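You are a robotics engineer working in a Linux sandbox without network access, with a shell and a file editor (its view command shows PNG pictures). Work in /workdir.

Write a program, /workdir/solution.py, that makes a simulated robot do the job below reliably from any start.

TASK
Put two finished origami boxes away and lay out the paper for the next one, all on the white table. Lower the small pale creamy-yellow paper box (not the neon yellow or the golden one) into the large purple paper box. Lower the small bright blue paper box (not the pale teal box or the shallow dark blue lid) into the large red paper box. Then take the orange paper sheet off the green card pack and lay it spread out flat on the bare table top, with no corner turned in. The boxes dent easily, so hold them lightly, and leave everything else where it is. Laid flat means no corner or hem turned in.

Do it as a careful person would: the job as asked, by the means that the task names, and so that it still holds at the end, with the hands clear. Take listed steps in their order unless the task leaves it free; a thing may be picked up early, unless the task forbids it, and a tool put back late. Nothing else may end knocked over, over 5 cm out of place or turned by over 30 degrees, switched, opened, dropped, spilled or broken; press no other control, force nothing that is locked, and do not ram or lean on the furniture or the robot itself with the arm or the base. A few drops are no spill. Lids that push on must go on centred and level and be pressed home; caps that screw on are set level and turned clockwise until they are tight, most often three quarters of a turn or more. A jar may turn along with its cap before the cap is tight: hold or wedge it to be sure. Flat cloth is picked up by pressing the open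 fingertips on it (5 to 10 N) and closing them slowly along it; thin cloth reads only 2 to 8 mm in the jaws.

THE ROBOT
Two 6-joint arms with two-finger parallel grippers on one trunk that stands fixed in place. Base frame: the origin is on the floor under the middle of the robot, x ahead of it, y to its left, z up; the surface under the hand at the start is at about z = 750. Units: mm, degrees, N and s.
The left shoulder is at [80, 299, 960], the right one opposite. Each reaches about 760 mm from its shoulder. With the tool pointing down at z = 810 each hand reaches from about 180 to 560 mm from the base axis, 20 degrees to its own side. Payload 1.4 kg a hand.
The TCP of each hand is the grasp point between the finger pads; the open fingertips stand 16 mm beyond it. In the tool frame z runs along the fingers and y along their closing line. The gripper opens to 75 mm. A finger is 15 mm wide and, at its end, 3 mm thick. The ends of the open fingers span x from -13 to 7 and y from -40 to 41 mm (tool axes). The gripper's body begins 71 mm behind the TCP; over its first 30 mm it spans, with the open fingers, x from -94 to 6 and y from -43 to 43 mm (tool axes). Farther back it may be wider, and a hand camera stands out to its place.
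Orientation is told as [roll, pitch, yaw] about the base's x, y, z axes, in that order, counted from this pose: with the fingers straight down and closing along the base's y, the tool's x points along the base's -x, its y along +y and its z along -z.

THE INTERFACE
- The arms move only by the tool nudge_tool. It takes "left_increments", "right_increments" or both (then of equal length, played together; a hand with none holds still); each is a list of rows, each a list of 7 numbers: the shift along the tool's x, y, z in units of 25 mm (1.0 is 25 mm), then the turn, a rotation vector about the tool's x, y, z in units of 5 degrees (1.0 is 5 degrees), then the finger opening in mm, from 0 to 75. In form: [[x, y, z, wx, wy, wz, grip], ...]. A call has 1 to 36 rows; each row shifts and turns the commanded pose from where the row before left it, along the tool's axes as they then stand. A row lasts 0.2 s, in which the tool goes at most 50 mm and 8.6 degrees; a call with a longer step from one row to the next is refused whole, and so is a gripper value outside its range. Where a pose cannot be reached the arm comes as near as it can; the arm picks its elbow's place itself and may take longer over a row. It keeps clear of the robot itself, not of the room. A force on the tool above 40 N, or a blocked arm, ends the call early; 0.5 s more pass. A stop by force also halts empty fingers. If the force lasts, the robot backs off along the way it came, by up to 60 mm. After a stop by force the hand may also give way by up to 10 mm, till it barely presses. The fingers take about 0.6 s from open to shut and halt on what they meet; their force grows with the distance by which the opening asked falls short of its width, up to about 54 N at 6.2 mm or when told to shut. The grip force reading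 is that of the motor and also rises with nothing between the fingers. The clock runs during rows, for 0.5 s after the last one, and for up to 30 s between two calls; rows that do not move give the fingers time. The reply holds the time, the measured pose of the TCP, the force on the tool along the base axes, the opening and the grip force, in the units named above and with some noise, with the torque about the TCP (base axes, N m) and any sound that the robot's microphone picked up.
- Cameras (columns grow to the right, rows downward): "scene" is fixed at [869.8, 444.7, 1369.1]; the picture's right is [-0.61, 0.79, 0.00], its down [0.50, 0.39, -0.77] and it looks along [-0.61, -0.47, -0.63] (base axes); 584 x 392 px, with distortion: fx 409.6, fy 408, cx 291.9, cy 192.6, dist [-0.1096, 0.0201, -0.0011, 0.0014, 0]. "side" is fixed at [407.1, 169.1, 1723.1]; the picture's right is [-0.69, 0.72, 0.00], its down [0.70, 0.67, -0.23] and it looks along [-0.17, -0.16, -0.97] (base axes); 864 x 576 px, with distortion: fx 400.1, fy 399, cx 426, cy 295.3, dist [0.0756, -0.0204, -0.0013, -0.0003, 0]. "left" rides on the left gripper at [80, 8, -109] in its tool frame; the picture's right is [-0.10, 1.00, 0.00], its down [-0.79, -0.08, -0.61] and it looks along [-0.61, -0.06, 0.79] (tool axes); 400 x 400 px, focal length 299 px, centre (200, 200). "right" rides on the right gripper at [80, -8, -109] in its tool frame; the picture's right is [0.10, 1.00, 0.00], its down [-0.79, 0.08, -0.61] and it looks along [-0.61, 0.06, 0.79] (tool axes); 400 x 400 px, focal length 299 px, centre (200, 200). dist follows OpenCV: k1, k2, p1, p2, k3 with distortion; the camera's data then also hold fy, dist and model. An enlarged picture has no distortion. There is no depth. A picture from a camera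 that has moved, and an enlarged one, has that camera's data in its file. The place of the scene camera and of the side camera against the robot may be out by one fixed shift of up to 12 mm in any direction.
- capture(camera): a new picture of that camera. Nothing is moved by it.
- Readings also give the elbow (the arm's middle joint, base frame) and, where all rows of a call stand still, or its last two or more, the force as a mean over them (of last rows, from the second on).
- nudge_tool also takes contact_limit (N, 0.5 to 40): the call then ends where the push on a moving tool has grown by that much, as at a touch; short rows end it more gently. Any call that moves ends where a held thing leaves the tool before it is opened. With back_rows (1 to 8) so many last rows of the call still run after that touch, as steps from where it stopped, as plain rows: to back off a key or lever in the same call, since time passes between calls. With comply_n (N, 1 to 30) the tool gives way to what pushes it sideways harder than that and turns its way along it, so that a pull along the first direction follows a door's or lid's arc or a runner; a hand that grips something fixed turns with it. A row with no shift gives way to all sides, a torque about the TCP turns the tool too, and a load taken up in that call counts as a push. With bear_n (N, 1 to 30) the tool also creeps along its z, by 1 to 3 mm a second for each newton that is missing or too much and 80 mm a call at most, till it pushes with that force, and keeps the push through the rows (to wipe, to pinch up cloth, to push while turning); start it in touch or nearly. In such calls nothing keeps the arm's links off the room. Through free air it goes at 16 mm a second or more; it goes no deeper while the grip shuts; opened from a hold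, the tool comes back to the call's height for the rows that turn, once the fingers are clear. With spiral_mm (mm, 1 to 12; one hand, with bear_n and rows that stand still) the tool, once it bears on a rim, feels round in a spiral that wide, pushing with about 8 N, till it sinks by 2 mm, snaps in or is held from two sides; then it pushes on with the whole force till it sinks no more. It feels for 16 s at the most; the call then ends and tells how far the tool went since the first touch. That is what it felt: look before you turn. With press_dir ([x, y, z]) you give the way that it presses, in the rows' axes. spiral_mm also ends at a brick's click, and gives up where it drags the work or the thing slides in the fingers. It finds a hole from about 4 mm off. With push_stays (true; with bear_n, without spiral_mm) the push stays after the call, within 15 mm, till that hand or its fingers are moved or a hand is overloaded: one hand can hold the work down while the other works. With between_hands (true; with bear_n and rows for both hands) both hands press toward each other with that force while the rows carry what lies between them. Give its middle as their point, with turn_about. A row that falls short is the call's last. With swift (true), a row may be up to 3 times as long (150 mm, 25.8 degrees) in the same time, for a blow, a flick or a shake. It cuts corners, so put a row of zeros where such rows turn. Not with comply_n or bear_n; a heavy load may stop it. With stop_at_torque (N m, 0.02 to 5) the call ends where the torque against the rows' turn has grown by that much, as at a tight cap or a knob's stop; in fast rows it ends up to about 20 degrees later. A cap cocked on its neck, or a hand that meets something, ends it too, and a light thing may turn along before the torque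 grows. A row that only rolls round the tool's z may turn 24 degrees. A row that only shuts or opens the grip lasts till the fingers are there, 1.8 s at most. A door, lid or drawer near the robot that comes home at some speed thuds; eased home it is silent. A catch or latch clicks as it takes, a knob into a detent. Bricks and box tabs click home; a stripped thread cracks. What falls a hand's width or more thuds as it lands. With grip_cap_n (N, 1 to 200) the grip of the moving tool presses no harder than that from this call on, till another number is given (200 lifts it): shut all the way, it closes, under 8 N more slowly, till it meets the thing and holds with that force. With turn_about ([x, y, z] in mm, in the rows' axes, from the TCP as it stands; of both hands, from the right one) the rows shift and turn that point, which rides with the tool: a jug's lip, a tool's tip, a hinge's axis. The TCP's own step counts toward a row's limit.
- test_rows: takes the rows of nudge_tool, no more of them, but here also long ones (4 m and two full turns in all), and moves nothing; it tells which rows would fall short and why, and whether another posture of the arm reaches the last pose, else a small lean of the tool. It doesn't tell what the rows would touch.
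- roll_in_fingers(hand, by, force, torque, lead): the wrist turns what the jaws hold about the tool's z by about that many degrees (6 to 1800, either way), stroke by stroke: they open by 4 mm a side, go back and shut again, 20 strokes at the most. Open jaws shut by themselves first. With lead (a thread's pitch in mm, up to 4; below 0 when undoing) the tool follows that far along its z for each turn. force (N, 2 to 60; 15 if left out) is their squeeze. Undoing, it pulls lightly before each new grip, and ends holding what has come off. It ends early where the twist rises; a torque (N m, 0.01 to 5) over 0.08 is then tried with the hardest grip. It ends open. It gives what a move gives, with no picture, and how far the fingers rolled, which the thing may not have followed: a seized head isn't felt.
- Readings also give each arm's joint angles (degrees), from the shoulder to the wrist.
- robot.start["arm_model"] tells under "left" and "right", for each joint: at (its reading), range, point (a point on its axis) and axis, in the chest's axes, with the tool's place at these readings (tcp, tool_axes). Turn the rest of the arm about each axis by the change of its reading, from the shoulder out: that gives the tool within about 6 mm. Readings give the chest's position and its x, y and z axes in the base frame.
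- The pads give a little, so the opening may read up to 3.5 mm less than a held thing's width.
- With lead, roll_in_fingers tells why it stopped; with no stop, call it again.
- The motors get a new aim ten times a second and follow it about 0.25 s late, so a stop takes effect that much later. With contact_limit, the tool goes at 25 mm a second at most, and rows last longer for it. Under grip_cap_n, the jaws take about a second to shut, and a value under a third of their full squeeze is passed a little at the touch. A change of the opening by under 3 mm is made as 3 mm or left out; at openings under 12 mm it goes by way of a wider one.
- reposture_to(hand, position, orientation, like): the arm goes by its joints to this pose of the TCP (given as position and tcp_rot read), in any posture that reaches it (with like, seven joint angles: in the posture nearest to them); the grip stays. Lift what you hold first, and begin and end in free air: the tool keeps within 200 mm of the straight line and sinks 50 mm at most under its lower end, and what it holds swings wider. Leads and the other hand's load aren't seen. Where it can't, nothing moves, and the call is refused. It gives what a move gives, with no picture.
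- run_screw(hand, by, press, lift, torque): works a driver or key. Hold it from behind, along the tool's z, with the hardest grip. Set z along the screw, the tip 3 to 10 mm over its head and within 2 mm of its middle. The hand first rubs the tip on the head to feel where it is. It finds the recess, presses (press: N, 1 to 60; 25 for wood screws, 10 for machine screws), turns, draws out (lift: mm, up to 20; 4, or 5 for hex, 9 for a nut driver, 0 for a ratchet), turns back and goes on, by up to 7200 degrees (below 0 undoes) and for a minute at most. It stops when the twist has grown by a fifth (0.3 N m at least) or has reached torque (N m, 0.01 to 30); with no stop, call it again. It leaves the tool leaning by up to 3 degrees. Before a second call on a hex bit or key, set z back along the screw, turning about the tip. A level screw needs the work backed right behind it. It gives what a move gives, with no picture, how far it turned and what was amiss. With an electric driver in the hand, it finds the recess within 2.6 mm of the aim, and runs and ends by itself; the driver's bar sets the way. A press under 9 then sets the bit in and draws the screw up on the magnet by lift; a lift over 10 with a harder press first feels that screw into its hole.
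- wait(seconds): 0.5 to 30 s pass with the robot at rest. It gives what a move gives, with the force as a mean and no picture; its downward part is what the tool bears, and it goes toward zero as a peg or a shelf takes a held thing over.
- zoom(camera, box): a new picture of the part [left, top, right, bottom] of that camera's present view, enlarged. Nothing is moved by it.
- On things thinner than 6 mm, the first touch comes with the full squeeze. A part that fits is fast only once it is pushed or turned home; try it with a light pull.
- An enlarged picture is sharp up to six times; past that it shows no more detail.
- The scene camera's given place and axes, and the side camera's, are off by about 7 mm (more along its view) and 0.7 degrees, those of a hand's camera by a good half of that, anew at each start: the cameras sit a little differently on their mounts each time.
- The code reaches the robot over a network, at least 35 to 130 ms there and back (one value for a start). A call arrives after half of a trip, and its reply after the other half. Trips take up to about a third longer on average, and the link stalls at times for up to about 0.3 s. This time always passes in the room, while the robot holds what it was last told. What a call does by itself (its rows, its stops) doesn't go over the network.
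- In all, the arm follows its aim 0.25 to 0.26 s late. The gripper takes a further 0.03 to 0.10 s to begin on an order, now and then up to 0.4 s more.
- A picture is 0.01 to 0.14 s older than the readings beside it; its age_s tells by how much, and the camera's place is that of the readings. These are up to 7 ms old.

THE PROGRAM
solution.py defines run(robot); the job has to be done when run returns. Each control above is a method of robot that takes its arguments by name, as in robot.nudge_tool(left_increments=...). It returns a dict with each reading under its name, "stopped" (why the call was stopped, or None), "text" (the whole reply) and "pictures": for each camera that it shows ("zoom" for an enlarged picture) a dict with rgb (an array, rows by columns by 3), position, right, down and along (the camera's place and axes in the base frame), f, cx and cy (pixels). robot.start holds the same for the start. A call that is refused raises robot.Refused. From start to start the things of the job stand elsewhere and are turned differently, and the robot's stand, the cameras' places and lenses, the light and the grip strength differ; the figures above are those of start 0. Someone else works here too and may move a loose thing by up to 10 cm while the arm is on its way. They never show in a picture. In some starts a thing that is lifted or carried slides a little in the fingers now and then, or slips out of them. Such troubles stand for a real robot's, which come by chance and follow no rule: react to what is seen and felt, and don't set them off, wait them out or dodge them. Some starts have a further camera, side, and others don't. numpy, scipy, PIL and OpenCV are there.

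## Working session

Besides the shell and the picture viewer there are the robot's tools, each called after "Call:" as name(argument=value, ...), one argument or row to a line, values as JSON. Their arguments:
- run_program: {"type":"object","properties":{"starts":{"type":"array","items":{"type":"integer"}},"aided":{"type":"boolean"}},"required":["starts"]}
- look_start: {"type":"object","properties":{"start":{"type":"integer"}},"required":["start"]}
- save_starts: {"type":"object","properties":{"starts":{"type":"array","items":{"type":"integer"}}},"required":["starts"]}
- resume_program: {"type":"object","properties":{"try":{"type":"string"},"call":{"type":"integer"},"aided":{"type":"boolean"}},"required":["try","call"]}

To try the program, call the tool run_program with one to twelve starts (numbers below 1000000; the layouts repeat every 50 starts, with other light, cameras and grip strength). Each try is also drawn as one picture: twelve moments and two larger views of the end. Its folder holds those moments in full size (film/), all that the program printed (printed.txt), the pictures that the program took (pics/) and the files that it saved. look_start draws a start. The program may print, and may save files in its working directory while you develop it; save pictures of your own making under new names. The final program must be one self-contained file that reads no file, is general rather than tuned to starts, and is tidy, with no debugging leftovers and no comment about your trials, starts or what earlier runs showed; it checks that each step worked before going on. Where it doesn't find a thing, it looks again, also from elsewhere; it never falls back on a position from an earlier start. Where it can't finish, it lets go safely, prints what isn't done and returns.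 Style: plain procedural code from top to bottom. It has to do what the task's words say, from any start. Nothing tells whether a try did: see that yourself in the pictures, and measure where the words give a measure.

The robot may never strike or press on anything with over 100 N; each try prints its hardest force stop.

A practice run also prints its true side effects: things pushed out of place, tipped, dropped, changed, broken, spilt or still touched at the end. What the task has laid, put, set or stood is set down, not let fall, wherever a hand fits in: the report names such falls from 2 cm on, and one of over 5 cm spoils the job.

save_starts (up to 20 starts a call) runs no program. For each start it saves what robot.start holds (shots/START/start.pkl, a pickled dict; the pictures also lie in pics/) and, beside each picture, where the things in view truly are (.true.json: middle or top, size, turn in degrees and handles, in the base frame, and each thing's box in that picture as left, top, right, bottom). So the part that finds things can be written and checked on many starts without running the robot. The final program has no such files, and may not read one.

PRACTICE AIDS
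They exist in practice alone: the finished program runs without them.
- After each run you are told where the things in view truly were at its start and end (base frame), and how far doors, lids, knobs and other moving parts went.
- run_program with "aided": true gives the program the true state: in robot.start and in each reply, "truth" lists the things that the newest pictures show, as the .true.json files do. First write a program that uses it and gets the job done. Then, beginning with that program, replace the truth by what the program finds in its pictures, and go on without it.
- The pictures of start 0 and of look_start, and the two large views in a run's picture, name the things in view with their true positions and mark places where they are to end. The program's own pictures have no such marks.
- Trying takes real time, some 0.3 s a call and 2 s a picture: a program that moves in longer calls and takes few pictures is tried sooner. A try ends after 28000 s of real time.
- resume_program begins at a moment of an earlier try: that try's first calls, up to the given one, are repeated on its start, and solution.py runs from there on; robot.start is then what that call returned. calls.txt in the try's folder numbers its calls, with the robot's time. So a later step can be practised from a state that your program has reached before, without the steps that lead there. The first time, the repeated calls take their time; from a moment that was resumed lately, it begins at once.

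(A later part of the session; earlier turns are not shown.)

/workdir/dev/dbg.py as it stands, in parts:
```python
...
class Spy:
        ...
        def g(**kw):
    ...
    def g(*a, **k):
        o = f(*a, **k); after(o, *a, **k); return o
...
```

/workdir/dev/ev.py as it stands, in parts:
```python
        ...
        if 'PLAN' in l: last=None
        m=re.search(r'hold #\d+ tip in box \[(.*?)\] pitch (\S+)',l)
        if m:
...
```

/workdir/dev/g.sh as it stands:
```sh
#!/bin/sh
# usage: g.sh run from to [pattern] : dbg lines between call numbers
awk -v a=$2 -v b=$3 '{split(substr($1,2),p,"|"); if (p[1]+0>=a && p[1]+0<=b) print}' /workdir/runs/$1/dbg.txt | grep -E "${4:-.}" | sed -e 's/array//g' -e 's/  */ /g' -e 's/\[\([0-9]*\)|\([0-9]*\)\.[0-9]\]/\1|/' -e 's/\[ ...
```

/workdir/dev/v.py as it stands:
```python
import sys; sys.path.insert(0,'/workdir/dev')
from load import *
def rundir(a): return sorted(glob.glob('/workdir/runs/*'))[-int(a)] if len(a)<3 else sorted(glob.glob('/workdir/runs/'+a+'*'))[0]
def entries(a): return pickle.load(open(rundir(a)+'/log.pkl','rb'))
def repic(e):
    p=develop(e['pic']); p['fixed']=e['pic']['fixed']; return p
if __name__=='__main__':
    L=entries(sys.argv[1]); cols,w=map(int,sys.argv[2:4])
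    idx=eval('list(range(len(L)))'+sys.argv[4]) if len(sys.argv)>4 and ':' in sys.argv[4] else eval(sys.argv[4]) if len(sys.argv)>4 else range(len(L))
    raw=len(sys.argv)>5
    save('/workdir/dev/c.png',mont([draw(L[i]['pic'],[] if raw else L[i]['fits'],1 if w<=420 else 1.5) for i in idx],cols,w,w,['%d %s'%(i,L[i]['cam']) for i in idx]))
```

Call:
run_program(
  starts=[286,1026,1027,1028,1029,1030,1031,1032,1033,1034],
  aided=false,
)

```text
start 286: the program ran to its end; ended at 237 s after 146 calls; force stops 0; side effects: none; picture: runs/031_start286/film.png
truly, at the start (base frame, mm): pale yellow paper box middle [624.0, -226.0, 788.0], turned -110.0 degrees; purple large paper box middle [463.0, -153.0, 768.0], turned -146.0 degrees; blue paper box middle [600.0, -200.0, 763.0], turned -109.0 degrees; red large paper box middle [346.0, -39.0, 768.0], turned -44.0 degrees; orange paper sheet middle [233.0, -276.0, 763.0], its own corners [[226.0, -170.0, 763.0], [128.0, -283.0, 763.0], [241.0, -382.0, 763.0], [339.0, -268.0, 763.0]], 100% lying open; white craft table top [382.0, -311.0, 750.0], turned -135.0 degrees; sealed card pack middle [233.0, -276.0, 756.0], turned -135.0 degrees; pale green paper sheet middle [438.0, -367.0, 751.0], its own corners [[443.0, -261.0, 752.0], [332.0, -363.0, 754.0], [434.0, -473.0, 750.0], [544.0, -372.0, 750.0]], 100% lying open; bone folder middle [230.0, -590.0, 753.0], turned -51.0 degrees; golden yellow paper box middle [476.0, -521.0, 763.0], turned -180.0 degrees; green paper box middle [549.0, -453.0, 763.0], turned -166.0 degrees; pale teal paper box middle [582.0, -423.0, 788.0], turned -93.0 degrees; hot pink paper box middle [606.0, -381.0, 763.0], turned -152.0 degrees; neon yellow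 paper box middle [642.0, -271.0, 763.0], turned -107.0 degrees; rubber stamp middle [318.0, -742.0, 789.0], turned -125.0 degrees
truly, at the end (base frame, mm): pale yellow paper box middle [459.0, -155.0, 764.0], turned -54.0 degrees; purple large paper box middle [463.0, -156.0, 768.0], turned -144.0 degrees; blue paper box middle [344.0, -40.0, 764.0], turned -40.0 degrees; red large paper box middle [349.0, -47.0, 768.0], turned -38.0 degrees; orange paper sheet middle [299.0, -475.0, 750.0], its own corners [[291.0, -370.0, 750.0], [194.0, -484.0, 750.0], [307.0, -581.0, 750.0], [405.0, -467.0, 750.0]], 100% lying open; white craft table top [382.0, -311.0, 750.0], turned -135.0 degrees; bone folder middle [230.0, -590.0, 753.0], turned -51.0 degrees; sealed card pack middle [233.0, -276.0, 756.0], turned -135.0 degrees; pale green paper sheet middle [438.0, -367.0, 751.0], its own corners [[443.0, -261.0, 752.0], [332.0, -363.0, 754.0], [434.0, -473.0, 750.0], [544.0, -372.0, 750.0]], 100% lying open; golden yellow paper box middle [476.0, -521.0, 763.0], turned -180.0 degrees; rubber stamp middle [318.0, -742.0, 789.0], turned -125.0 degrees; green paper box middle [549.0, -453.0, 763.0], turned -166.0 degrees; pale teal paper box middle [582.0, -423.0, 788.0], turned -93.0 degrees
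truly, parts that move: ink pad lid turns from 0 (shut) to 180 (open) degrees: 180 at the start, 180 to 180 on the way, 180 at the end

start 1026: the program ran to its end; ended at 341 s after 214 calls; force stops 0; side effects: none; picture: runs/031_start1026/film.png
truly, at the start (base frame, mm): pale yellow paper box middle [602.0, 181.0, 788.0], turned -65.0 degrees; purple large paper box middle [369.0, 347.0, 768.0], turned -98.0 degrees; blue paper box middle [566.0, 183.0, 763.0], turned -64.0 degrees; red large paper box middle [437.0, 130.0, 768.0], turned -62.0 degrees; orange paper sheet middle [360.0, -130.0, 763.0], its own corners [[280.0, -60.0, 763.0], [290.0, -210.0, 763.0], [440.0, -200.0, 763.0], [430.0, -50.0, 763.0]], 100% lying open; white craft table top [490.0, -50.0, 750.0], turned -90.0 degrees; sealed card pack middle [360.0, -130.0, 756.0], turned -90.0 degrees; coat button middle [505.0, 370.0, 752.0], turned -24.0 degrees; coat button middle [530.0, 310.0, 752.0], turned -61.0 degrees; coat button middle [490.0, 450.0, 752.0], turned -19.0 degrees; coat button middle [570.0, 360.0, 752.0], turned -77.0 degrees; coat button middle [540.0, 420.0, 752.0], turned -40.0 degrees; pale green paper sheet middle [570.0, -50.0, 751.0], its own corners [[498.0, 28.0, 752.0], [492.0, -122.0, 754.0], [641.0, -128.0, 750.0], [648.0, 22.0, 750.0]], 100% lying open; coat button middle [610.0, 310.0, 752.0], turned -3.0 degrees; coat button middle [600.0, 415.0, 752.0], turned -56.0 degrees; eraser middle [530.0, 510.0, 756.0], turned -70.0 degrees
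truly, at the end (base frame, mm): pale yellow paper box middle [356.0, 344.0, 764.0], turned -116.0 degrees; purple large paper box middle [360.0, 349.0, 768.0], turned -119.0 degrees; blue paper box middle [434.0, 134.0, 764.0], turned 28.0 degrees; red large paper box middle [438.0, 128.0, 768.0], turned -61.0 degrees; orange paper sheet middle [335.0, -357.0, 750.0], its own corners [[253.0, -290.0, 750.0], [267.0, -439.0, 750.0], [417.0, -425.0, 750.0], [402.0, -276.0, 750.0]], 100% lying open; white craft table top [490.0, -50.0, 750.0], turned -90.0 degrees; coat button middle [490.0, 450.0, 752.0], turned -19.0 degrees; coat button middle [505.0, 370.0, 752.0], turned -24.0 degrees; coat button middle [540.0, 420.0, 752.0], turned -40.0 degrees; coat button middle [530.0, 310.0, 752.0], turned -61.0 degrees; sealed card pack middle [360.0, -130.0, 756.0], turned -90.0 degrees; coat button middle [570.0, 360.0, 752.0], turned -77.0 degrees; bone folder middle [580.0, -355.0, 753.0], turned -6.0 degrees
The left hand: stopped in row 6 (left hand): the held thing left the tool; the commanded pose is now the measured one

start 1027: the program ran to its end; ended at 318 s after 207 calls; force stops 0; side effects: none; picture: runs/031_start1027/film.png
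truly, at the start (base frame, mm): pale yellow paper box middle [602.0, 231.0, 788.0], turned -65.0 degrees; purple large paper box middle [317.0, 256.0, 768.0], turned 110.0 degrees; blue paper box middle [566.0, 233.0, 763.0], turned -64.0 degrees; red large paper box middle [355.0, 107.0, 768.0], turned -31.0 degrees; orange paper sheet middle [360.0, -80.0, 763.0], its own corners [[280.0, -10.0, 763.0], [290.0, -160.0, 763.0], [440.0, -150.0, 763.0], [430.0, 0.0, 763.0]], 100% lying open; white craft table top [490.0, 0.0, 750.0], turned -90.0 degrees; sealed card pack middle [360.0, -80.0, 756.0], turned -90.0 degrees; coat button middle [530.0, 360.0, 752.0], turned -61.0 degrees; coat button middle [505.0, 420.0, 752.0], turned -24.0 degrees; coat button middle [490.0, 500.0, 752.0], turned -19.0 degrees; pale green paper sheet middle [570.0, 0.0, 751.0], its own corners [[498.0, 78.0, 752.0], [492.0, -72.0, 754.0], [641.0, -78.0, 750.0], [648.0, 72.0, 750.0]], 100% lying open; coat button middle [570.0, 410.0, 752.0], turned -77.0 degrees; coat button middle [540.0, 470.0, 752.0], turned -40.0 degrees; coat button middle [610.0, 360.0, 752.0], turned -3.0 degrees; neon yellow paper box middle [645.0, 212.0, 763.0], turned -62.0 degrees; coat button middle [600.0, 465.0, 752.0], turned -56.0 degrees
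truly, at the end (base frame, mm): pale yellow paper box middle [313.0, 253.0, 764.0], turned -159.0 degrees; purple large paper box middle [317.0, 256.0, 768.0], turned 110.0 degrees; blue paper box middle [353.0, 104.0, 764.0], turned -119.0 degrees; red large paper box middle [353.0, 109.0, 768.0], turned -31.0 degrees; orange paper sheet middle [537.0, -183.0, 750.0], its own corners [[459.0, -111.0, 750.0], [465.0, -261.0, 750.0], [615.0, -255.0, 750.0], [609.0, -105.0, 750.0]], 100% lying open; white craft table top [490.0, 0.0, 750.0], turned -90.0 degrees; coat button middle [490.0, 500.0, 752.0], turned -19.0 degrees; coat button middle [505.0, 420.0, 752.0], turned -24.0 degrees; coat button middle [530.0, 360.0, 752.0], turned -61.0 degrees; coat button middle [540.0, 470.0, 752.0], turned -40.0 degrees; eraser middle [530.0, 560.0, 756.0], turned -70.0 degrees; coat button middle [570.0, 410.0, 752.0], turned -77.0 degrees
The blue box did not come up with the fingers.

start 1028: the program ran to its end; ended at 276 s after 176 calls; force stops 0; side effects: none; picture: runs/031_start1028/film.png
truly, at the start (base frame, mm): pale yellow paper box middle [652.0, 281.0, 788.0], turned -65.0 degrees; purple large paper box middle [478.0, 380.0, 768.0], turned -164.0 degrees; blue paper box middle [616.0, 283.0, 763.0], turned -64.0 degrees; red large paper box middle [406.0, 244.0, 768.0], turned 131.0 degrees; orange paper sheet middle [410.0, -30.0, 763.0], its own corners [[330.0, 40.0, 763.0], [340.0, -110.0, 763.0], [490.0, -100.0, 763.0], [480.0, 50.0, 763.0]], 100% lying open; white craft table top [540.0, 50.0, 750.0], turned -90.0 degrees; sealed card pack middle [410.0, -30.0, 756.0], turned -90.0 degrees; coat button middle [580.0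, 410.0, 752.0], turned -61.0 degrees; coat button middle [555.0, 470.0, 752.0], turned -24.0 degrees; coat button middle [540.0, 550.0, 752.0], turned -19.0 degrees; coat button middle [620.0, 460.0, 752.0], turned -77.0 degrees; pale green paper sheet middle [620.0, 50.0, 751.0], its own corners [[548.0, 128.0, 752.0], [542.0, -22.0, 754.0], [691.0, -28.0, 750.0], [698.0, 122.0, 750.0]], 100% lying open; coat button middle [590.0, 520.0, 752.0], turned -40.0 degrees; coat button middle [660.0, 410.0, 752.0], turned -3.0 degrees; neon yellow paper box middle [696.0, 262.0, 763.0], turned -62.0 degrees
truly, at the end (base frame, mm): pale yellow paper box middle [475.0, 382.0, 764.0], turned -75.0 degrees; purple large paper box middle [474.0, 385.0, 768.0], turned -168.0 degrees; blue paper box middle [406.0, 245.0, 764.0], turned -44.0 degrees; red large paper box middle [404.0, 245.0, 768.0], turned 131.0 degrees; orange paper sheet middle [359.0, -251.0, 750.0], its own corners [[278.0, -182.0, 750.0], [289.0, -332.0, 750.0], [439.0, -320.0, 750.0], [428.0, -171.0, 750.0]], 100% lying open; white craft table top [540.0, 50.0, 750.0], turned -90.0 degrees; coat button middle [555.0, 470.0, 752.0], turned -24.0 degrees; coat button middle [540.0, 550.0, 752.0], turned -19.0 degrees; coat button middle [580.0, 410.0, 752.0], turned -61.0 degrees

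start 1029: the program ran to its end; ended at 231 s after 162 calls; force stops 0; side effects: none; picture: runs/031_start1029/film.png
truly, at the start (base frame, mm): pale yellow paper box middle [652.0, 181.0, 788.0], turned -65.0 degrees; purple large paper box middle [444.0, 453.0, 768.0], turned -82.0 degrees; blue paper box middle [616.0, 183.0, 763.0], turned -64.0 degrees; red large paper box middle [318.0, 249.0, 768.0], turned 91.0 degrees; orange paper sheet middle [410.0, -130.0, 763.0], its own corners [[330.0, -60.0, 763.0], [340.0, -210.0, 763.0], [490.0, -200.0, 763.0], [480.0, -50.0, 763.0]], 100% lying open; white craft table top [540.0, -50.0, 750.0], turned -90.0 degrees; sealed card pack middle [410.0, -130.0, 756.0], turned -90.0 degrees; coat button middle [555.0, 370.0, 752.0], turned -24.0 degrees; coat button middle [540.0, 450.0, 752.0], turned -19.0 degrees; coat button middle [580.0, 310.0, 752.0], turned -61.0 degrees; bone folder middle [630.0, -355.0, 753.0], turned -6.0 degrees; coat button middle [590.0, 420.0, 752.0], turned -40.0 degrees; coat button middle [620.0, 360.0, 752.0], turned -77.0 degrees; eraser middle [580.0, 510.0, 756.0], turned -70.0 degrees; coat button middle [650.0, 415.0, 752.0], turned -56.0 degrees; coat button middle [660.0, 310.0, 752.0], turned -3.0 degrees
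truly, at the end (base frame, mm): pale yellow paper box middle [440.0, 453.0, 764.0], turned -81.0 degrees; purple large paper box middle [441.0, 457.0, 768.0], turned -85.0 degrees; blue paper box middle [312.0, 251.0, 764.0], turned -175.0 degrees; red large paper box middle [319.0, 250.0, 768.0], turned 90.0 degrees; orange paper sheet middle [376.0, -376.0, 750.0], its own corners [[294.0, -308.0, 750.0], [308.0, -457.0, 750.0], [457.0, -444.0, 750.0], [444.0, -295.0, 750.0]], 100% lying open; white craft table top [540.0, -50.0, 750.0], turned -90.0 degrees; coat button middle [540.0, 450.0, 752.0], turned -19.0 degrees; coat button middle [555.0, 370.0, 752.0], turned -24.0 degrees

start 1030: the program ran to its end; ended at 197 s after 135 calls; force stops 0; side effects: none; picture: runs/031_start1030/film.png
truly, at the start (base frame, mm): pale yellow paper box middle [602.0, 181.0, 788.0], turned -65.0 degrees; purple large paper box middle [390.0, 484.0, 768.0], turned 78.0 degrees; blue paper box middle [566.0, 183.0, 763.0], turned -64.0 degrees; red large paper box middle [341.0, 380.0, 768.0], turned 163.0 degrees; orange paper sheet middle [360.0, -130.0, 763.0], its own corners [[280.0, -60.0, 763.0], [290.0, -210.0, 763.0], [440.0, -200.0, 763.0], [430.0, -50.0, 763.0]], 100% lying open; white craft table top [490.0, -50.0, 750.0], turned -90.0 degrees; coat button middle [505.0, 370.0, 752.0], turned -24.0 degrees; sealed card pack middle [360.0, -130.0, 756.0], turned -90.0 degrees; coat button middle [490.0, 450.0, 752.0], turned -19.0 degrees; coat button middle [530.0, 310.0, 752.0], turned -61.0 degrees; bone folder middle [580.0, -355.0, 753.0], turned -6.0 degrees; coat button middle [540.0, 420.0, 752.0], turned -40.0 degrees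; coat button middle [570.0, 360.0, 752.0], turned -77.0 degrees; eraser middle [530.0, 510.0, 756.0], turned -70.0 degrees; coat button middle [610.0, 310.0, 752.0], turned -3.0 degrees; coat button middle [600.0, 415.0, 752.0], turned -56.0 degrees
truly, at the end (base frame, mm): pale yellow paper box middle [390.0, 481.0, 764.0], turned -11.0 degrees; purple large paper box middle [388.0, 484.0, 768.0], turned 78.0 degrees; blue paper box middle [342.0, 376.0, 764.0], turned -12.0 degrees; red large paper box middle [341.0, 380.0, 768.0], turned 163.0 degrees; orange paper sheet middle [327.0, -371.0, 750.0], its own corners [[245.0, -304.0, 750.0], [259.0, -453.0, 750.0], [409.0, -439.0, 750.0], [395.0, -290.0, 750.0]], 100% lying open; white craft table top [490.0, -50.0, 750.0], turned -90.0 degrees; coat button middle [490.0, 450.0, 752.0], turned -19.0 degrees; coat button middle [505.0, 370.0, 752.0], turned -24.0 degrees; eraser middle [530.0, 510.0, 756.0], turned -70.0 degrees; coat button middle [540.0, 420.0, 752.0], turned -40.0 degrees; coat button middle [530.0, 310.0, 752.0], turned -61.0 degrees; sealed card pack middle [360.0, -130.0, 756.0], turned -90.0 degrees; coat button middle [570.0, 360.0, 752.0], turned -77.0 degrees

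start 1031: the program ran to its end; ended at 357 s after 236 calls; force stops 0; side effects: big box was pushed out of place; picture: runs/031_start1031/film.png
truly, at the start (base frame, mm): pale yellow paper box middle [552.0, 231.0, 788.0], turned -65.0 degrees; purple large paper box middle [322.0, 409.0, 768.0], turned -85.0 degrees; blue paper box middle [516.0, 233.0, 763.0], turned -64.0 degrees; red large paper box middle [370.0, 175.0, 768.0], turned -57.0 degrees; orange paper sheet middle [310.0, -80.0, 763.0], its own corners [[230.0, -10.0, 763.0], [240.0, -160.0, 763.0], [390.0, -150.0, 763.0], [380.0, 0.0, 763.0]], 100% lying open; white craft table top [440.0, 0.0, 750.0], turned -90.0 degrees; sealed card pack middle [310.0, -80.0, 756.0], turned -90.0 degrees; coat button middle [480.0, 360.0, 752.0], turned -61.0 degrees; coat button middle [455.0, 420.0, 752.0], turned -24.0 degrees; pale green paper sheet middle [520.0, 0.0, 751.0], its own corners [[448.0, 78.0, 752.0], [442.0, -72.0, 754.0], [591.0, -78.0, 750.0], [598.0, 72.0, 750.0]], 100% lying open; coat button middle [440.0, 500.0, 752.0], turned -19.0 degrees; coat button middle [520.0, 410.0, 752.0], turned -77.0 degrees; coat button middle [490.0, 470.0, 752.0], turned -40.0 degrees; coat button middle [560.0, 360.0, 752.0], turned -3.0 degrees; coat button middle [550.0, 465.0, 752.0], turned -56.0 degrees; eraser middle [480.0, 560.0, 756.0], turned -70.0 degrees
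truly, at the end (base frame, mm): pale yellow paper box middle [300.0, 527.0, 764.0], turned -7.0 degrees; purple large paper box middle [311.0, 535.0, 768.0], turned -96.0 degrees; blue paper box middle [365.0, 178.0, 764.0], turned 31.0 degrees; red large paper box middle [371.0, 174.0, 768.0], turned -58.0 degrees; orange paper sheet middle [335.0, -299.0, 750.0], its own corners [[255.0, -229.0, 750.0], [265.0, -378.0, 750.0], [414.0, -369.0, 750.0], [405.0, -219.0, 750.0]], 100% lying open; white craft table top [440.0, 0.0, 750.0], turned -90.0 degrees; coat button middle [440.0, 500.0, 752.0], turned -19.0 degrees; coat button middle [455.0, 420.0, 752.0], turned -24.0 degrees; coat button middle [480.0, 360.0, 752.0], turned -61.0 degrees; coat button middle [490.0, 470.0, 752.0], turned -40.0 degrees; eraser middle [480.0, 560.0, 756.0], turned -70.0 degrees; coat button middle [520.0, 410.0, 752.0], turned -77.0 degrees; coat button middle [550.0, 465.0, 752.0], turned -56.0 degrees; bone folder middle [530.0, -305.0, 753.0], turned -6.0 degrees; coat button middle [560.0, 360.0, 752.0], turned -3.0 degrees; sponge middle [510.0, 660.0, 766.0]

start 1032: the program ran to its end; ended at 235 s after 152 calls; force stops 0; side effects: none; picture: runs/031_start1032/film.png
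truly, at the start (base frame, mm): pale yellow paper box middle [602.0, 281.0, 788.0], turned -65.0 degrees; purple large paper box middle [343.0, 435.0, 768.0], turned -83.0 degrees; blue paper box middle [566.0, 283.0, 763.0], turned -64.0 degrees; red large paper box middle [433.0, 179.0, 768.0], turned 83.0 degrees; orange paper sheet middle [360.0, -30.0, 763.0], its own corners [[280.0, 40.0, 763.0], [290.0, -110.0, 763.0], [440.0, -100.0, 763.0], [430.0, 50.0, 763.0]], 100% lying open; white craft table top [490.0, 50.0, 750.0], turned -90.0 degrees; sealed card pack middle [360.0, -30.0, 756.0], turned -90.0 degrees; coat button middle [530.0, 410.0, 752.0], turned -61.0 degrees; coat button middle [505.0, 470.0, 752.0], turned -24.0 degrees; pale green paper sheet middle [570.0, 50.0, 751.0], its own corners [[498.0, 128.0, 752.0], [492.0, -22.0, 754.0], [641.0, -28.0, 750.0], [648.0, 122.0, 750.0]], 100% lying open; coat button middle [490.0, 550.0, 752.0], turned -19.0 degrees; coat button middle [570.0, 460.0, 752.0], turned -77.0 degrees; coat button middle [540.0, 520.0, 752.0], turned -40.0 degrees; coat button middle [610.0, 410.0, 752.0], turned -3.0 degrees; neon yellow paper box middle [646.0, 262.0, 763.0], turned -62.0 degrees
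truly, at the end (base frame, mm): pale yellow paper box middle [343.0, 433.0, 764.0], turned -82.0 degrees; purple large paper box middle [343.0, 435.0, 768.0], turned -83.0 degrees; blue paper box middle [433.0, 178.0, 764.0], turned -93.0 degrees; red large paper box middle [428.0, 180.0, 768.0], turned 84.0 degrees; orange paper sheet middle [325.0, -273.0, 750.0], its own corners [[240.0, -210.0, 750.0], [261.0, -358.0, 750.0], [409.0, -337.0, 750.0], [388.0, -188.0, 750.0]], 100% lying open; white craft table top [490.0, 50.0, 750.0], turned -90.0 degrees; coat button middle [505.0, 470.0, 752.0], turned -24.0 degrees; coat button middle [490.0, 550.0, 752.0], turned -19.0 degrees; coat button middle [530.0, 410.0, 752.0], turned -61.0 degrees; coat button middle [540.0, 520.0, 752.0], turned -40.0 degrees; coat button middle [570.0, 460.0, 752.0], turned -77.0 degrees; eraser middle [530.0, 610.0, 756.0], turned -70.0 degrees

start 1033: the program ran to its end; ended at 278 s after 178 calls; force stops 0; side effects: none; picture: runs/031_start1033/film.png
truly, at the start (base frame, mm): pale yellow paper box middle [552.0, 231.0, 788.0], turned -65.0 degrees; purple large paper box middle [289.0, 423.0, 768.0], turned -49.0 degrees; blue paper box middle [516.0, 233.0, 763.0], turned -64.0 degrees; red large paper box middle [333.0, 249.0, 768.0], turned 21.0 degrees; orange paper sheet middle [310.0, -80.0, 763.0], its own corners [[230.0, -10.0, 763.0], [240.0, -160.0, 763.0], [390.0, -150.0, 763.0], [380.0, 0.0, 763.0]], 100% lying open; white craft table top [440.0, 0.0, 750.0], turned -90.0 degrees; sealed card pack middle [310.0, -80.0, 756.0], turned -90.0 degrees; coat button middle [455.0, 420.0, 752.0], turned -24.0 degrees; coat button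 middle [480.0, 360.0, 752.0], turned -61.0 degrees; coat button middle [440.0, 500.0, 752.0], turned -19.0 degrees; pale green paper sheet middle [520.0, 0.0, 751.0], its own corners [[448.0, 78.0, 752.0], [442.0, -72.0, 754.0], [591.0, -78.0, 750.0], [598.0, 72.0, 750.0]], 100% lying open; coat button middle [490.0, 470.0, 752.0], turned -40.0 degrees; coat button middle [520.0, 410.0, 752.0], turned -77.0 degrees; coat button middle [560.0, 360.0, 752.0], turned -3.0 degrees; coat button middle [550.0, 465.0, 752.0], turned -56.0 degrees; eraser middle [480.0, 560.0, 756.0], turned -70.0 degrees
truly, at the end (base frame, mm): pale yellow paper box middle [288.0, 420.0, 764.0], turned -138.0 degrees; purple large paper box middle [291.0, 425.0, 768.0], turned -49.0 degrees; blue paper box middle [337.0, 247.0, 764.0], turned -67.0 degrees; red large paper box middle [333.0, 249.0, 768.0], turned 21.0 degrees; orange paper sheet middle [325.0, -308.0, 750.0], its own corners [[244.0, -240.0, 750.0], [257.0, -389.0, 750.0], [406.0, -376.0, 750.0], [393.0, -227.0, 750.0]], 100% lying open; white craft table top [440.0, 0.0, 750.0], turned -90.0 degrees; coat button middle [440.0, 500.0, 752.0], turned -19.0 degrees; coat button middle [455.0, 420.0, 752.0], turned -24.0 degrees; coat button middle [480.0, 360.0, 752.0], turned -61.0 degrees; coat button middle [490.0, 470.0, 752.0], turned -40.0 degrees; eraser middle [480.0, 560.0, 756.0], turned -70.0 degrees; coat button middle [520.0, 410.0, 752.0], turned -77.0 degrees; coat button middle [550.0, 465.0, 752.0], turned -56.0 degrees; coat button middle [560.0, 360.0, 752.0], turned -3.0 degrees; bone folder middle [530.0, -305.0, 753.0], turned -6.0 degrees; coat button middle [575.0, 515.0, 752.0], turned -72.0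 degrees
The left hand: stopped in row 5 (left hand): the held thing left the tool; the commanded pose is now the measured one

start 1034: the program ran to its end; ended at 335 s after 208 calls; force stops 0; side effects: none; picture: runs/031_start1034/film.png
truly, at the start (base frame, mm): pale yellow paper box middle [602.0, 281.0, 788.0], turned -65.0 degrees; purple large paper box middle [355.0, 491.0, 768.0], turned -122.0 degrees; blue paper box middle [566.0, 283.0, 763.0], turned -64.0 degrees; red large paper box middle [425.0, 177.0, 768.0], turned -58.0 degrees; orange paper sheet middle [360.0, -30.0, 763.0], its own corners [[280.0, 40.0, 763.0], [290.0, -110.0, 763.0], [440.0, -100.0, 763.0], [430.0, 50.0, 763.0]], 100% lying open; white craft table top [490.0, 50.0, 750.0], turned -90.0 degrees; sealed card pack middle [360.0, -30.0, 756.0], turned -90.0 degrees; pale green paper sheet middle [570.0, 50.0, 751.0], its own corners [[498.0, 128.0, 752.0], [492.0, -22.0, 754.0], [641.0, -28.0, 750.0], [648.0, 122.0, 750.0]], 100% lying open; coat button middle [530.0, 410.0, 752.0], turned -61.0 degrees; coat button middle [505.0, 470.0, 752.0], turned -24.0 degrees; coat button middle [490.0, 550.0, 752.0], turned -19.0 degrees; coat button middle [570.0, 460.0, 752.0], turned -77.0 degrees
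truly, at the end (base frame, mm): pale yellow paper box middle [351.0, 486.0, 764.0], turned -34.0 degrees; purple large paper box middle [350.0, 490.0, 768.0], turned -123.0 degrees; blue paper box middle [417.0, 183.0, 764.0], turned 31.0 degrees; red large paper box middle [424.0, 178.0, 768.0], turned -58.0 degrees; orange paper sheet middle [328.0, -266.0, 750.0], its own corners [[245.0, -200.0, 750.0], [263.0, -349.0, 750.0], [411.0, -332.0, 750.0], [394.0, -183.0, 750.0]], 100% lying open; white craft table top [490.0, 50.0, 750.0], turned -90.0 degrees; coat button middle [505.0, 470.0, 752.0], turned -24.0 degrees; coat button middle [490.0, 550.0, 752.0], turned -19.0 degrees; coat button middle [530.0, 410.0, 752.0], turned -61.0 degrees; coat button middle [540.0, 520.0, 752.0], turned -40.0 degrees; eraser middle [530.0, 610.0, 756.0], turned -70.0 degrees; coat button middle [570.0, 460.0, 752.0], turned -77.0 degrees
truly, parts that move: ink pad lid turns from 0 (shut) to 180 (open) degrees: 180 at the start, 180 to 180 on the way, 180 at the end
```

```bash
cd /workdir && cat > dev/b.sh <<'EOF'
#!/bin/sh
# usage: b.sh run from to : box story
sh /workdir/dev/g.sh $1 $2 $3 "${4:-PLAN|APPROACH|LIFT|LOWER|INSIDE|STOW|hold|follow|find|HEARD|STOPPED|fingers}" 150 | sed -e 's/tip in box/t/' -e 's/follow /f/' -e 's/\([0-9]\)\.[0-9]*\([] ]\)/\1\2/g;s/ m [01] s [01]//' | tr '\n' ';' ; echo
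EOF
sed -i 's#| sed -e .s/tip in box.*#| sed -e "s/tip in box/t/" -e "s/follow /f/" -e "s/\\\\([0-9][0-9][0-9]\\\\)\\\\.[0-9]*/\\\\1/g"#' dev/b.sh; cat dev/b.sh; sh dev/b.sh 031_start1031 0 125
```

```text
#!/bin/sh
# usage: b.sh run from to : box story
sh /workdir/dev/g.sh $1 $2 $3 "${4:-PLAN|APPROACH|LIFT|LOWER|INSIDE|STOW|hold|follow|find|HEARD|STOPPED|fingers}" 150 | sed -e "s/tip in box/t/" -e "s/follow /f/" -e "s/\\([0-9][0-9][0-9]\\)\\.[0-9]*/\\1/g"
4| find purple [328 413 756] yaw 6 up [0.1 -0.1] m 0.94 s 0.98 
4| find py [558 241 765] yaw 24 up [-0. -0.] m 0.98 s 0.95 
4| PLAN py left h 24 side -1 lean 18 cost 0.18 ('purple', ([328, 413, 756]))
6| f#2 py [554 225 769] yaw 26 up [0.1 1.] m 0.98 s 0.98 
8| f#3 py [553 228 770] yaw 25 up [0.6 2.3] m 0.97 s 0.98 
12| f#4 py [553 231 773] yaw 25 up [1.3 2.7] m 0.98 s 0.92 
16| f#5 py [553 232 773] yaw 25 up [1.1 2.8] m 0.98 s 0.87 
20| APPROACH True True
21| fingers 1.5 1.9 0.9
22| fingers 6.5 5.5 0.0
23| fingers 1.5 1.9 1.0
24| fingers 6.5 7.4 0.1
25| fingers 1.5 1.5 3.6
27| hold #6 t [0.9 -26.9 7.2] pitch 20 F 3.3 py [549 234 816] yaw 25 up [1.8 2.2] m 0.97 s 0.88 
27| LIFT ok
29| hold #7 t [0.6 -27.2 7.1] pitch 20 F 3.6 py [333 396 828] yaw 5 up [-1. 0.7] m 0.97 s 0.87 
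29| f#7 purple [322 405 749] yaw 6 up [0.6 0.4] m 0.98 s 0.75 
33| hold #8 t [0.3 -27.3 6.8] pitch 20 F 3.6 py [320 404 801] yaw 6 up [1.1 0.7] m 0.97 s 0.87 
33| f#8 purple [321 406 750] yaw 6 up [0.9 0.5] m 0.98 s 0.67 
36| hold #9 t [0.7 -26.9 7.2] pitch 20 F 3.0 py [321 405 796] yaw 6 up [0.6 0.5] m 0.97 s 0.87 
36| f#9 purple [321 406 749] yaw 6 up [1. 0.5] m 0.98 s 0.63 
38| hold #10 t [1.7 -26.9 7.2] pitch 19 F 3.6 py [320 406 773] yaw 6 up [0.9 -1.3] m 0.99 s 0.78 
40| LOWER True held
41| fingers 6.5 7.0 0.1
44| fingers 26 26.3 0.0
48| find purple [331 413 755] yaw 8 up [0.3 -0.1] m 0.87 s 0.47 
50| f#14 purple [333 400 750] yaw 8 up [0.5 0.3] m 0.96 s 0.44 
50| INSIDE 0.032 
50| f#14 purple [332 411 758] yaw 7 up [-0.4 -0.7] m 0.97 s 0.55 
50| INSIDE -0.152 
52| f#15 purple [329 399 748] yaw 8 up [-0.8 0.8] m 0.84 s 0.41 
52| INSIDE 0.025 
54| f#16 purple [331 401 751] yaw 8 up [-1.4 2.2] m 0.90 s 0.41 
54| INSIDE 0.018 
54| STOWED False
54| find py [333 399 763] yaw 7 up [0. 0.1] m 0.92 s 0.80 
54| PLAN py left h 7 side -1 lean 0 cost 0.00 ('purple', ([331, 413, 755]))
56| f#17 py [321 396 763] yaw 10 up [0. -0.] m 1.00 s 0.77 
59| f#18 py [323 398 761] yaw 3 up [0.1 -0.1] m 0.97 s 0.71 
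62| f#19 py [329 401 760] yaw 5 up [0. 0.2] m 0.88 s 0.66 
64| f#20 py [322 398 757] yaw 6 up [-0.1 0.2] m 0.97 s 0.64 
66| APPROACH True True
67| fingers 1.5 2.2 7.2
69| hold #21 t [-16.2 -26.3 17.9] pitch 25 F 6.9 py [323 398 801] yaw 10 up [24.8 3.5] m 0.90 s 0.85 
69| LIFT ok
72| hold #22 t [-17.7 -27.8 18.2] pitch 25 F 6.8 py [332 394 828] yaw 9 up [-0.5 -0.5] m 0.90 s 0.85 
72| f#22 None
72| LOWER False held
74| hold #23 t [-19.2 -27.4 19.4] pitch 24 F 6.6 py [330 393 824] yaw 10 up [1.3 -0.8] m 0.90 s 0.86 
74| f#23 None
74| LOWER False held
78| hold #26 t [-20.2 -27.3 20.1] pitch 24 F 6.8 py [308 428 820] yaw 10 up [1.6 -0.6] m 0.90 s 0.86 
78| f#26 None
78| LOWER False held
80| hold #27 t [-20.8 -27.5 20.8] pitch 24 F 7.1 py [306 428 823] yaw 10 up [0.3 -0.] m 0.90 s 0.87 
80| f#27 None
80| LOWER False held
82| hold #28 t [-19.5 -26.1 21.2] pitch 24 F 7.0 py [308 543 819] yaw 0 up [-0.8 -0.2] m 0.90 s 0.86 
85| hold #29 t [-19.9 -25.7 21.1] pitch 24 F 6.9 py [329 540 802] yaw -0 up [0.3 0.2] m 0.90 s 0.86 
88| hold #30 t [-19.5 -25.9 20.8] pitch 24 F 6.9 py [330 542 796] yaw 0 up [-0.2 -0.] m 0.90 s 0.86 
90| hold #31 t [-19.7 -25.3 20.9] pitch 24 F 7.4 py [329 540 773] yaw 0 up [0.3 0.] m 0.90 s 0.86 
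94| LOWER True held
95| fingers 6.5 5.9 0.1
98| fingers 26 25.9 0.1
102| find purple [317 538 759] yaw -6 up [-0.2 -0.2] m 0.86 s 0.54 
104| f#35 purple [318 528 750] yaw -6 up [-0.5 -0.5] m 0.96 s 0.48 
104| INSIDE 0.031 
104| f#35 purple [317 537 761] yaw -7 up [-0.4 -0.2] m 0.98 s 0.63 
104| INSIDE 0.035 
104| STOWED True
104| === STOW py True
106| find red [375 181 750] yaw 32 up [0. 0.] m 0.93 s 0.97 
106| find blue [519 224 742] yaw 26 up [0. -0.1] m 0.91 s 0.97 
106| PLAN blue left h -64 side -1 lean 0 cost 0.00 ('red', ([375, 181 , 750]))
109| f#38 blue [514 222 740] yaw 26 up [-0. -0.2] m 0.95 s 1.00 
114| f#39 blue [513 226 743] yaw 27 up [-0.2 0.1] m 0.95 s 0.97 
117| f#40 blue [513 229 743] yaw 27 up [-0.4 0.4] m 0.96 s 0.94 
119| f#41 blue [513 231 743] yaw 27 up [0.4 0.9] m 0.95 s 0.88 
119| APPROACH True True
120| fingers 1.5 1.5 0.0
121| fingers 6.5 7.0 0.1
122| fingers 1.5 1.1 3.4
125| hold #42 t [0.5 -24.7 6.] pitch -2 F 3.3 blue [514 229 822] yaw 26 up [-1.9 2.] m 0.96 s 0.85 
125| LIFT ok
```

```bash
cd /workdir && python3 dev/v.py 031_start1031 4 330 '[13,14,15,16]' raw; P="PLAN|APPROACH|LIFT|LOWER|INSIDE|STOW|hold|HEARD|STOPPED|find (p.*y|blue)"; for r in 1026 1033; do echo "## $r"; sh dev/b.sh 031_start$r 0 160 "$P" | sed 's/ m [01]\.[0-9]* s [01]\.[0-9]*//' | cut -c1-120; done
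```

```text
## 1026
4| find purple [361 345 744] yaw -9 up [0.2 -0.1] 
4| find py [617 177 767] yaw 25 up [-0. -0.] 
4| PLAN py left h 25 side 1 lean 32 cost 0.42 ('purple', ([361, 345, 744]))
14| APPROACH True True
18| hold #6 t [5.4 26.6 8.6] pitch 32 F 2.7 py [607 178 816] yaw 27 up [-0.9 1.4] 
18| LIFT ok
21| hold #7 t [4.8 26. 6.] pitch 25 F 2.9 py [356 320 818] yaw -9 up [-0.8 -6.6] 
25| hold #8 t [5.8 26.9 7.9] pitch 31 F 3.1 py [377 343 804] yaw -7 up [-1.2 7.] 
30| hold #9 t [5.9 26.6 8.2] pitch 31 F 2.6 py [374 347 799] yaw -7 up [-3. 1.3] 
35| hold #10 t [8. 26.5 4.6] pitch 33 F 9.2 py [378 343 784] yaw -9 up [-5.6 3.4] 
36| move l [350 356 760] err [-11.6 -1.6 0.3] [-0.9 1.1 1.9] STOPPED stopped in row 6 (left hand): the held thing left t
37| hold #11 t [8. 26.5 4.6] pitch 33 F 3.8 py [363 343 757] yaw -8 up [-1.2 2.4] 
37| LOWER False held
41| hold #12 t [7.2 26.7 8.9] pitch 36 F 3.2 py [348 345 823] yaw -6 up [-1.3 -0.5] 
43| hold #13 t [7.7 27. 8.6] pitch 37 F 3.0 py [361 347 813] yaw -26 up [-3.9 0.] 
45| hold #14 t [8.3 26.6 8.4] pitch 37 F 3.4 py [358 349 804] yaw -26 up [-2.7 0.7] 
48| hold #15 t [8.2 26.5 8.1] pitch 37 F 3.0 py [358 349 780] yaw -26 up [-2.4 0.4] 
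49| LOWER True held
100| find purple [392 357 756] yaw -34 up [-0.8 -0.2] 
102| INSIDE 0.001 
102| INSIDE 0.012 
106| INSIDE 0.023 
106| STOWED True
106| === STOW py True
110| find blue [555 177 749] yaw 25 up [-0.2 -0.1] 
110| PLAN blue left h -65 side -1 lean 12 cost 0.07 ('red', ([427, 126, 751]))
124| APPROACH True True
138| hold #51 t [4.7 -24.3 5.7] pitch 8 F 3.3 blue [554 179 816] yaw 27 up [-2.4 2.7] 
138| LIFT ok
140| hold #52 t [4.2 -24.9 5.6] pitch 8 F 3.0 blue [424 124 824] yaw 27 up [-1.3 0.2] 
143| hold #53 t [4.1 -24.9 5.2] pitch 7 F 3.2 blue [437 119 805] yaw 30 up [-1.6 1.8] 
148| hold #54 t [4.3 -24.8 5.3] pitch 7 F 3.2 blue [436 122 793] yaw 29 up [-0.9 2.8] 
151| hold #55 t [4.2 -24.7 5.1] pitch 7 F 3.0 blue [439 122 776] yaw 29 up [-1.8 3.] 
152| LOWER True held
## 1033
4| find purple [270 429 754] yaw 41 up [-0. 0.1] 
4| find py [537 243 760] yaw 25 up [0. -0.] 
4| PLAN py left h 25 side 1 lean 12 cost 0.06 ('purple', ([270, 429, 754]))
19| APPROACH True True
22| hold #6 t [1.5 26.9 10.6] pitch 14 F 3.3 py [553 232 814] yaw 27 up [3.5 -0.7] 
22| LIFT ok
24| hold #7 t [-0.1 26. 10.7] pitch 12 F 3.3 py [268 438 824] yaw 41 up [-2.8 1.5] 
27| hold #8 t [0.1 26.1 10.6] pitch 12 F 3.6 py [293 429 805] yaw 41 up [-3.5 -0.5] 
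30| hold #9 t [-0.1 26.2 10.8] pitch 12 F 3.6 py [295 429 794] yaw 42 up [-3. -1.7] 
34| hold #10 t [-0.4 26.6 10.9] pitch 13 F 4.2 py [294 427 773] yaw 41 up [-2.8 -1.7] 
36| LOWER True held
44| find purple [272 432 752] yaw 41 up [-0. 0.1] 
46| INSIDE 0.025 
46| INSIDE 0.026 
46| STOWED True
46| === STOW py True
48| find blue [498 244 740] yaw 27 up [-0. -0.2] 
48| PLAN blue left h 27 side 1 lean 0 cost 0.00 ('red', ([315, 257, 746]))
62| APPROACH True True
64| move l [503 256 826] err [-5.9 0.2 -58.7] [-0.9 1.5 0.] STOPPED stopped in row 5 (left hand): the held thing left th
67| hold #21 t [-2. 27.4 11.9] pitch 1 F 3.1 blue [509 233 812] yaw 26 up [3.5 -0.6] 
67| LIFT ok
69| hold #22 t [-2.3 27.6 12.3] pitch -0 F 2.9 blue [319 255 816] yaw 21 up [-1.8 -0.5] 
72| hold #23 t [-2.4 27.6 11.9] pitch -1 F 2.8 blue [338 243 803] yaw 20 up [-3.2 -0.2] 
75| hold #24 t [-2.2 27.9 11.6] pitch -3 F 2.8 blue [335 242 795] yaw 20 up [-3.5 0.7] 
78| hold #25 t [-1.8 28.1 11.5] pitch -4 F 3.0 blue [336 244 772] yaw 21 up [-4.6 1.4] 
80| LOWER True held
131| INSIDE 0.013 
131| INSIDE 0.018 
131| STOWED True
131| === STOW blue True
```

View /workdir/dev/c.png

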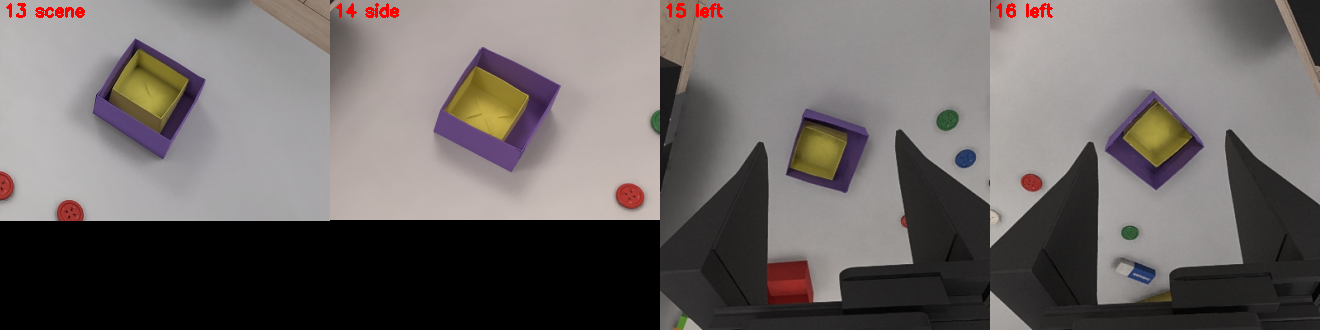

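```bash
cd /workdir && sh dev/b.sh 031_start1026 19 60 "hold|follow|move|LOWER|REACH|fingers" | cut -c1-150; python3 dev/v.py 031_start1026 6 260 '[7,8,9,10,11,12,13,15,16,17,18,19]'
```

```text
20| move l [332 329 822] err [-1.5 -0.8 1.8] [-0. 0.1 0.1] 
21| hold #7 t [4.8 26. 6.] pitch 25 F 2.9 py [356 320 818] yaw -9 up [-0.8 -6.6] m 0.91 s 0.85 
21| f#7 purple [373 345 751] yaw -7 up [-2.3 0.6] m 0.97 s 0.70 
24| move l [349 352 810] err [1.7 0.3 0.3] [0.2 0.4 -0.] 
25| hold #8 t [5.8 26.9 7.9] pitch 31 F 3.1 py [377 343 804] yaw -7 up [-1.2 7.] m 0.97 s 0.87 
25| f#8 purple [374 347 753] yaw -7 up [-2.8 1.3] m 0.97 s 0.75 
29| move l [349 356 806] err [-0.7 0.1 -0.8] [-0.2 -0.2 0.1] 
30| hold #9 t [5.9 26.6 8.2] pitch 31 F 2.6 py [374 347 799] yaw -7 up [-3. 1.3] m 0.91 s 0.88 
30| f#9 purple [374 345 754] yaw -7 up [-3.1 1.5] m 0.98 s 0.77 
34| move l [349 354 784] err [3.7 1.3 1.8] [0.5 -0.4 -0.8] 
35| hold #10 t [8. 26.5 4.6] pitch 33 F 9.2 py [378 343 784] yaw -9 up [-5.6 3.4] m 0.89 s 0.84 
36| move l [350 356 760] err [-11.6 -1.6 0.3] [-0.9 1.1 1.9] STOPPED stopped in row 6 (left hand): the held thing left the tool; the commanded p
37| hold #11 t [8. 26.5 4.6] pitch 33 F 3.8 py [363 343 757] yaw -8 up [-1.2 2.4] m 0.99 s 0.16 
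37| LOWER False held
39| move l [338 354 822] err [-0.5 -0.5 0.1] [-0.2 -0. 0.3] 
40| move l [355 371 828] err [2.4 -0.8 4.4] [-0.6 -1. -0.2] 
41| hold #12 t [7.2 26.7 8.9] pitch 36 F 3.2 py [348 345 823] yaw -6 up [-1.3 -0.5] m 0.97 s 0.89 
41| f#12 purple [362 347 758] yaw -26 up [-3.8 0.7] m 0.98 s 0.90 
42| move l [379 367 822] err [-0.1 0.8 0.8] [-0. -0.1 0.4] 
43| hold #13 t [7.7 27. 8.6] pitch 37 F 3.0 py [361 347 813] yaw -26 up [-3.9 0.] m 0.97 s 0.89 
43| f#13 purple [360 350 757] yaw -26 up [-2.7 0.7] m 0.98 s 0.92 
44| move l [377 369 813] err [-0.1 0.2 0.1] [0.1 0. -0.3] 
45| hold #14 t [8.3 26.6 8.4] pitch 37 F 3.4 py [358 349 804] yaw -26 up [-2.7 0.7] m 0.97 s 0.89 
45| f#14 purple [359 350 757] yaw -26 up [-2.5 0.4] m 0.98 s 0.84 
47| move l [377 369 789] err [0.1 0. 0.1] [0.2 -0.1 0.1] 
48| hold #15 t [8.2 26.5 8.1] pitch 37 F 3.0 py [358 349 780] yaw -26 up [-2.4 0.4] m 0.98 s 0.72 
49| move l [377 369 769] err [-1.2 -0.3 -0.2] [-0. 0.1 0.1] 
49| LOWER True held
50| fingers 6.5 6.6 0.0
52| move l [375 369 818] err [-0.2 -0.4 0.1] [0.1 -0. -0.1] 
53| fingers 26 26.4 0.1
54| move l [375 369 860] err [0.1 -0. -0.2] [-0.1 -0.2 0.2] 
55| move l [260 440 1040] err [0.4 -2. 3.1] [0.2 -1.2 0.7] 
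59| move l [400 60. 960] err [0.1 -1.2 1.4] [0.2 -0.1 0.3] 
```

View /workdir/dev/c.png

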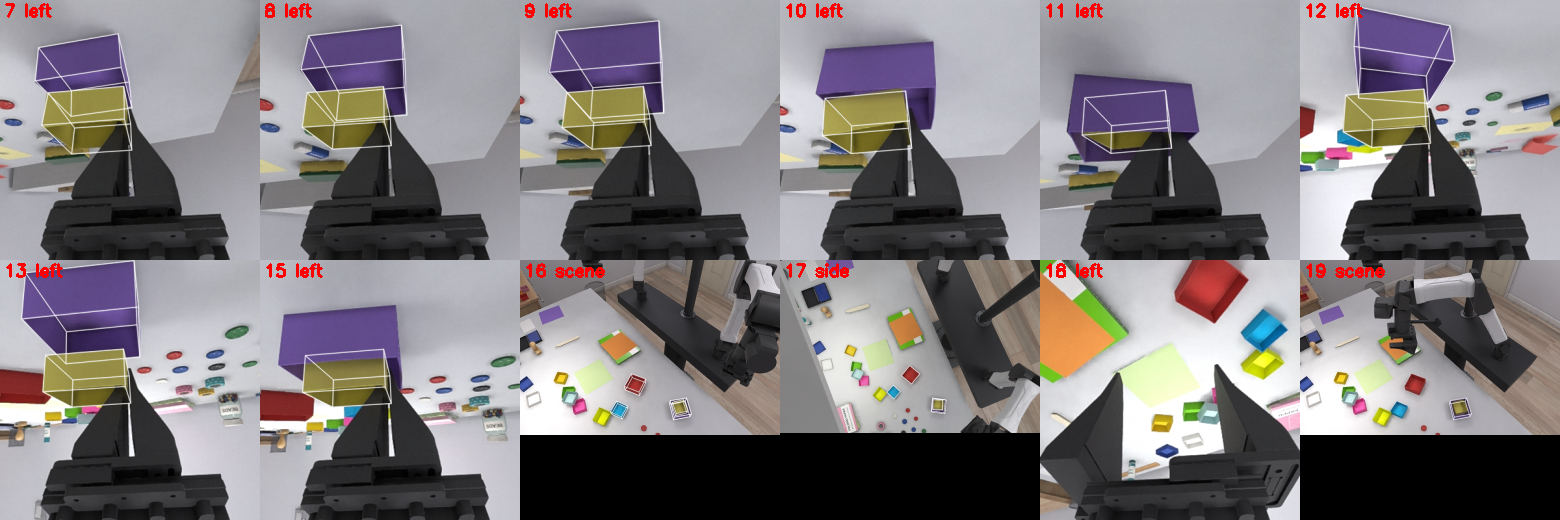

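```bash
cd /workdir && grep -n "LIFT FAILED" runs/031_start1027/dbg.txt; n=$(grep "LIFT FAILED" runs/031_start1027/dbg.txt | sed 's/\[\([0-9]*\)|.*/\1/'); sh dev/b.sh 031_start1027 $((n-22)) $((n+28)) "PLAN|APPROACH|LIFT|hold|follow|find|move|REACH|fingers|HEARD" | cut -c1-120 | grep -v "move l .2[0-9][0-9] 440"
```

```text
112:[110|146.3] LIFT FAILED
88| fingers 1.5 1.2 0.6
89| fingers 6.5 6.5 0.1
90| fingers 1.5 1.5 0.1
91| fingers 6.5 7.2 0.1
92| fingers 1.5 1.5 0.2
93| fingers 6.5 7.0 0.0
94| fingers 1.5 1.2 1.3
95| fingers 6.5 6.5 0.0
96| fingers 1.5 1.5 0.0
97| fingers 6.5 7.0 0.1
98| fingers 1.5 1.5 0.2
99| fingers 6.5 7.0 0.2
100| fingers 1.5 2.0 0.4
101| fingers 6.5 5.8 0.1
102| fingers 1.5 1.2 0.9
103| fingers 6.5 6.5 0.1
104| fingers 1.5 1.2 1.4
105| fingers 6.5 6.5 0.0
106| fingers 0 0.8 21.5
107| fingers 1.5 1.5 0.1
109| move l [525 216 821] err [1.4 -0.3 2.6] [-0.3 -0.6 0.1] 
110| hold None 
110| LIFT FAILED
111| fingers 6.5 7.2 0.1
112| move l [510 218 873] err [2.2 -0.1 -1.2] [-0.5 -0.4 0.1] 
113| fingers 26 26.2 0.1
116| find red [342 101 751] yaw -31 up [0.2 0.1] m 0.94 s 0.98 
116| find blue [546 225 742] yaw 27 up [-0.1 -0.1] m 0.90 s 0.95 
116| PLAN blue left h -63 side -1 lean 6 cost 0.02 ('red', ([342, 101, 751]))
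118| move l [519 217 858] err [0.9 -1.7 0.8] [-0.2 -0. 0.1] 
119| f#24 blue [561 219 745] yaw 31 up [0. 0.2] m 0.95 s 1.00 
121| move l [537 207 806] err [2.4 -0.2 -0.7] [-0. -0.2 -0.2] 
122| f#25 blue [558 220 744] yaw 31 up [0.3 0.8] m 0.94 s 0.99 
123| move l [535 207 780] err [-0.9 -1.3 -1.2] [-0. -0. -0.] 
124| f#26 blue [557 223 745] yaw 31 up [0.6 1.3] m 0.94 s 0.94 
126| move l [535 209 756] err [-1.9 -0.9 -1.4] [0.4 0.2 0.1] 
127| f#27 blue [556 227 746] yaw 31 up [1. 1.4] m 0.95 s 0.88 
131| move l [534 213 758] err [-0. 0.2 1.2] [0.2 0.2 -0.] 
131| APPROACH True True
132| fingers 1.5 1.2 1.5
133| fingers 6.5 6.5 0.0
134| fingers 1.5 1.5 0.0
135| fingers 6.5 7.0 0.1
136| fingers 1.5 1.8 0.1
137| fingers 6.5 7.5 0.1
138| fingers 1.5 1.8 0.1
```

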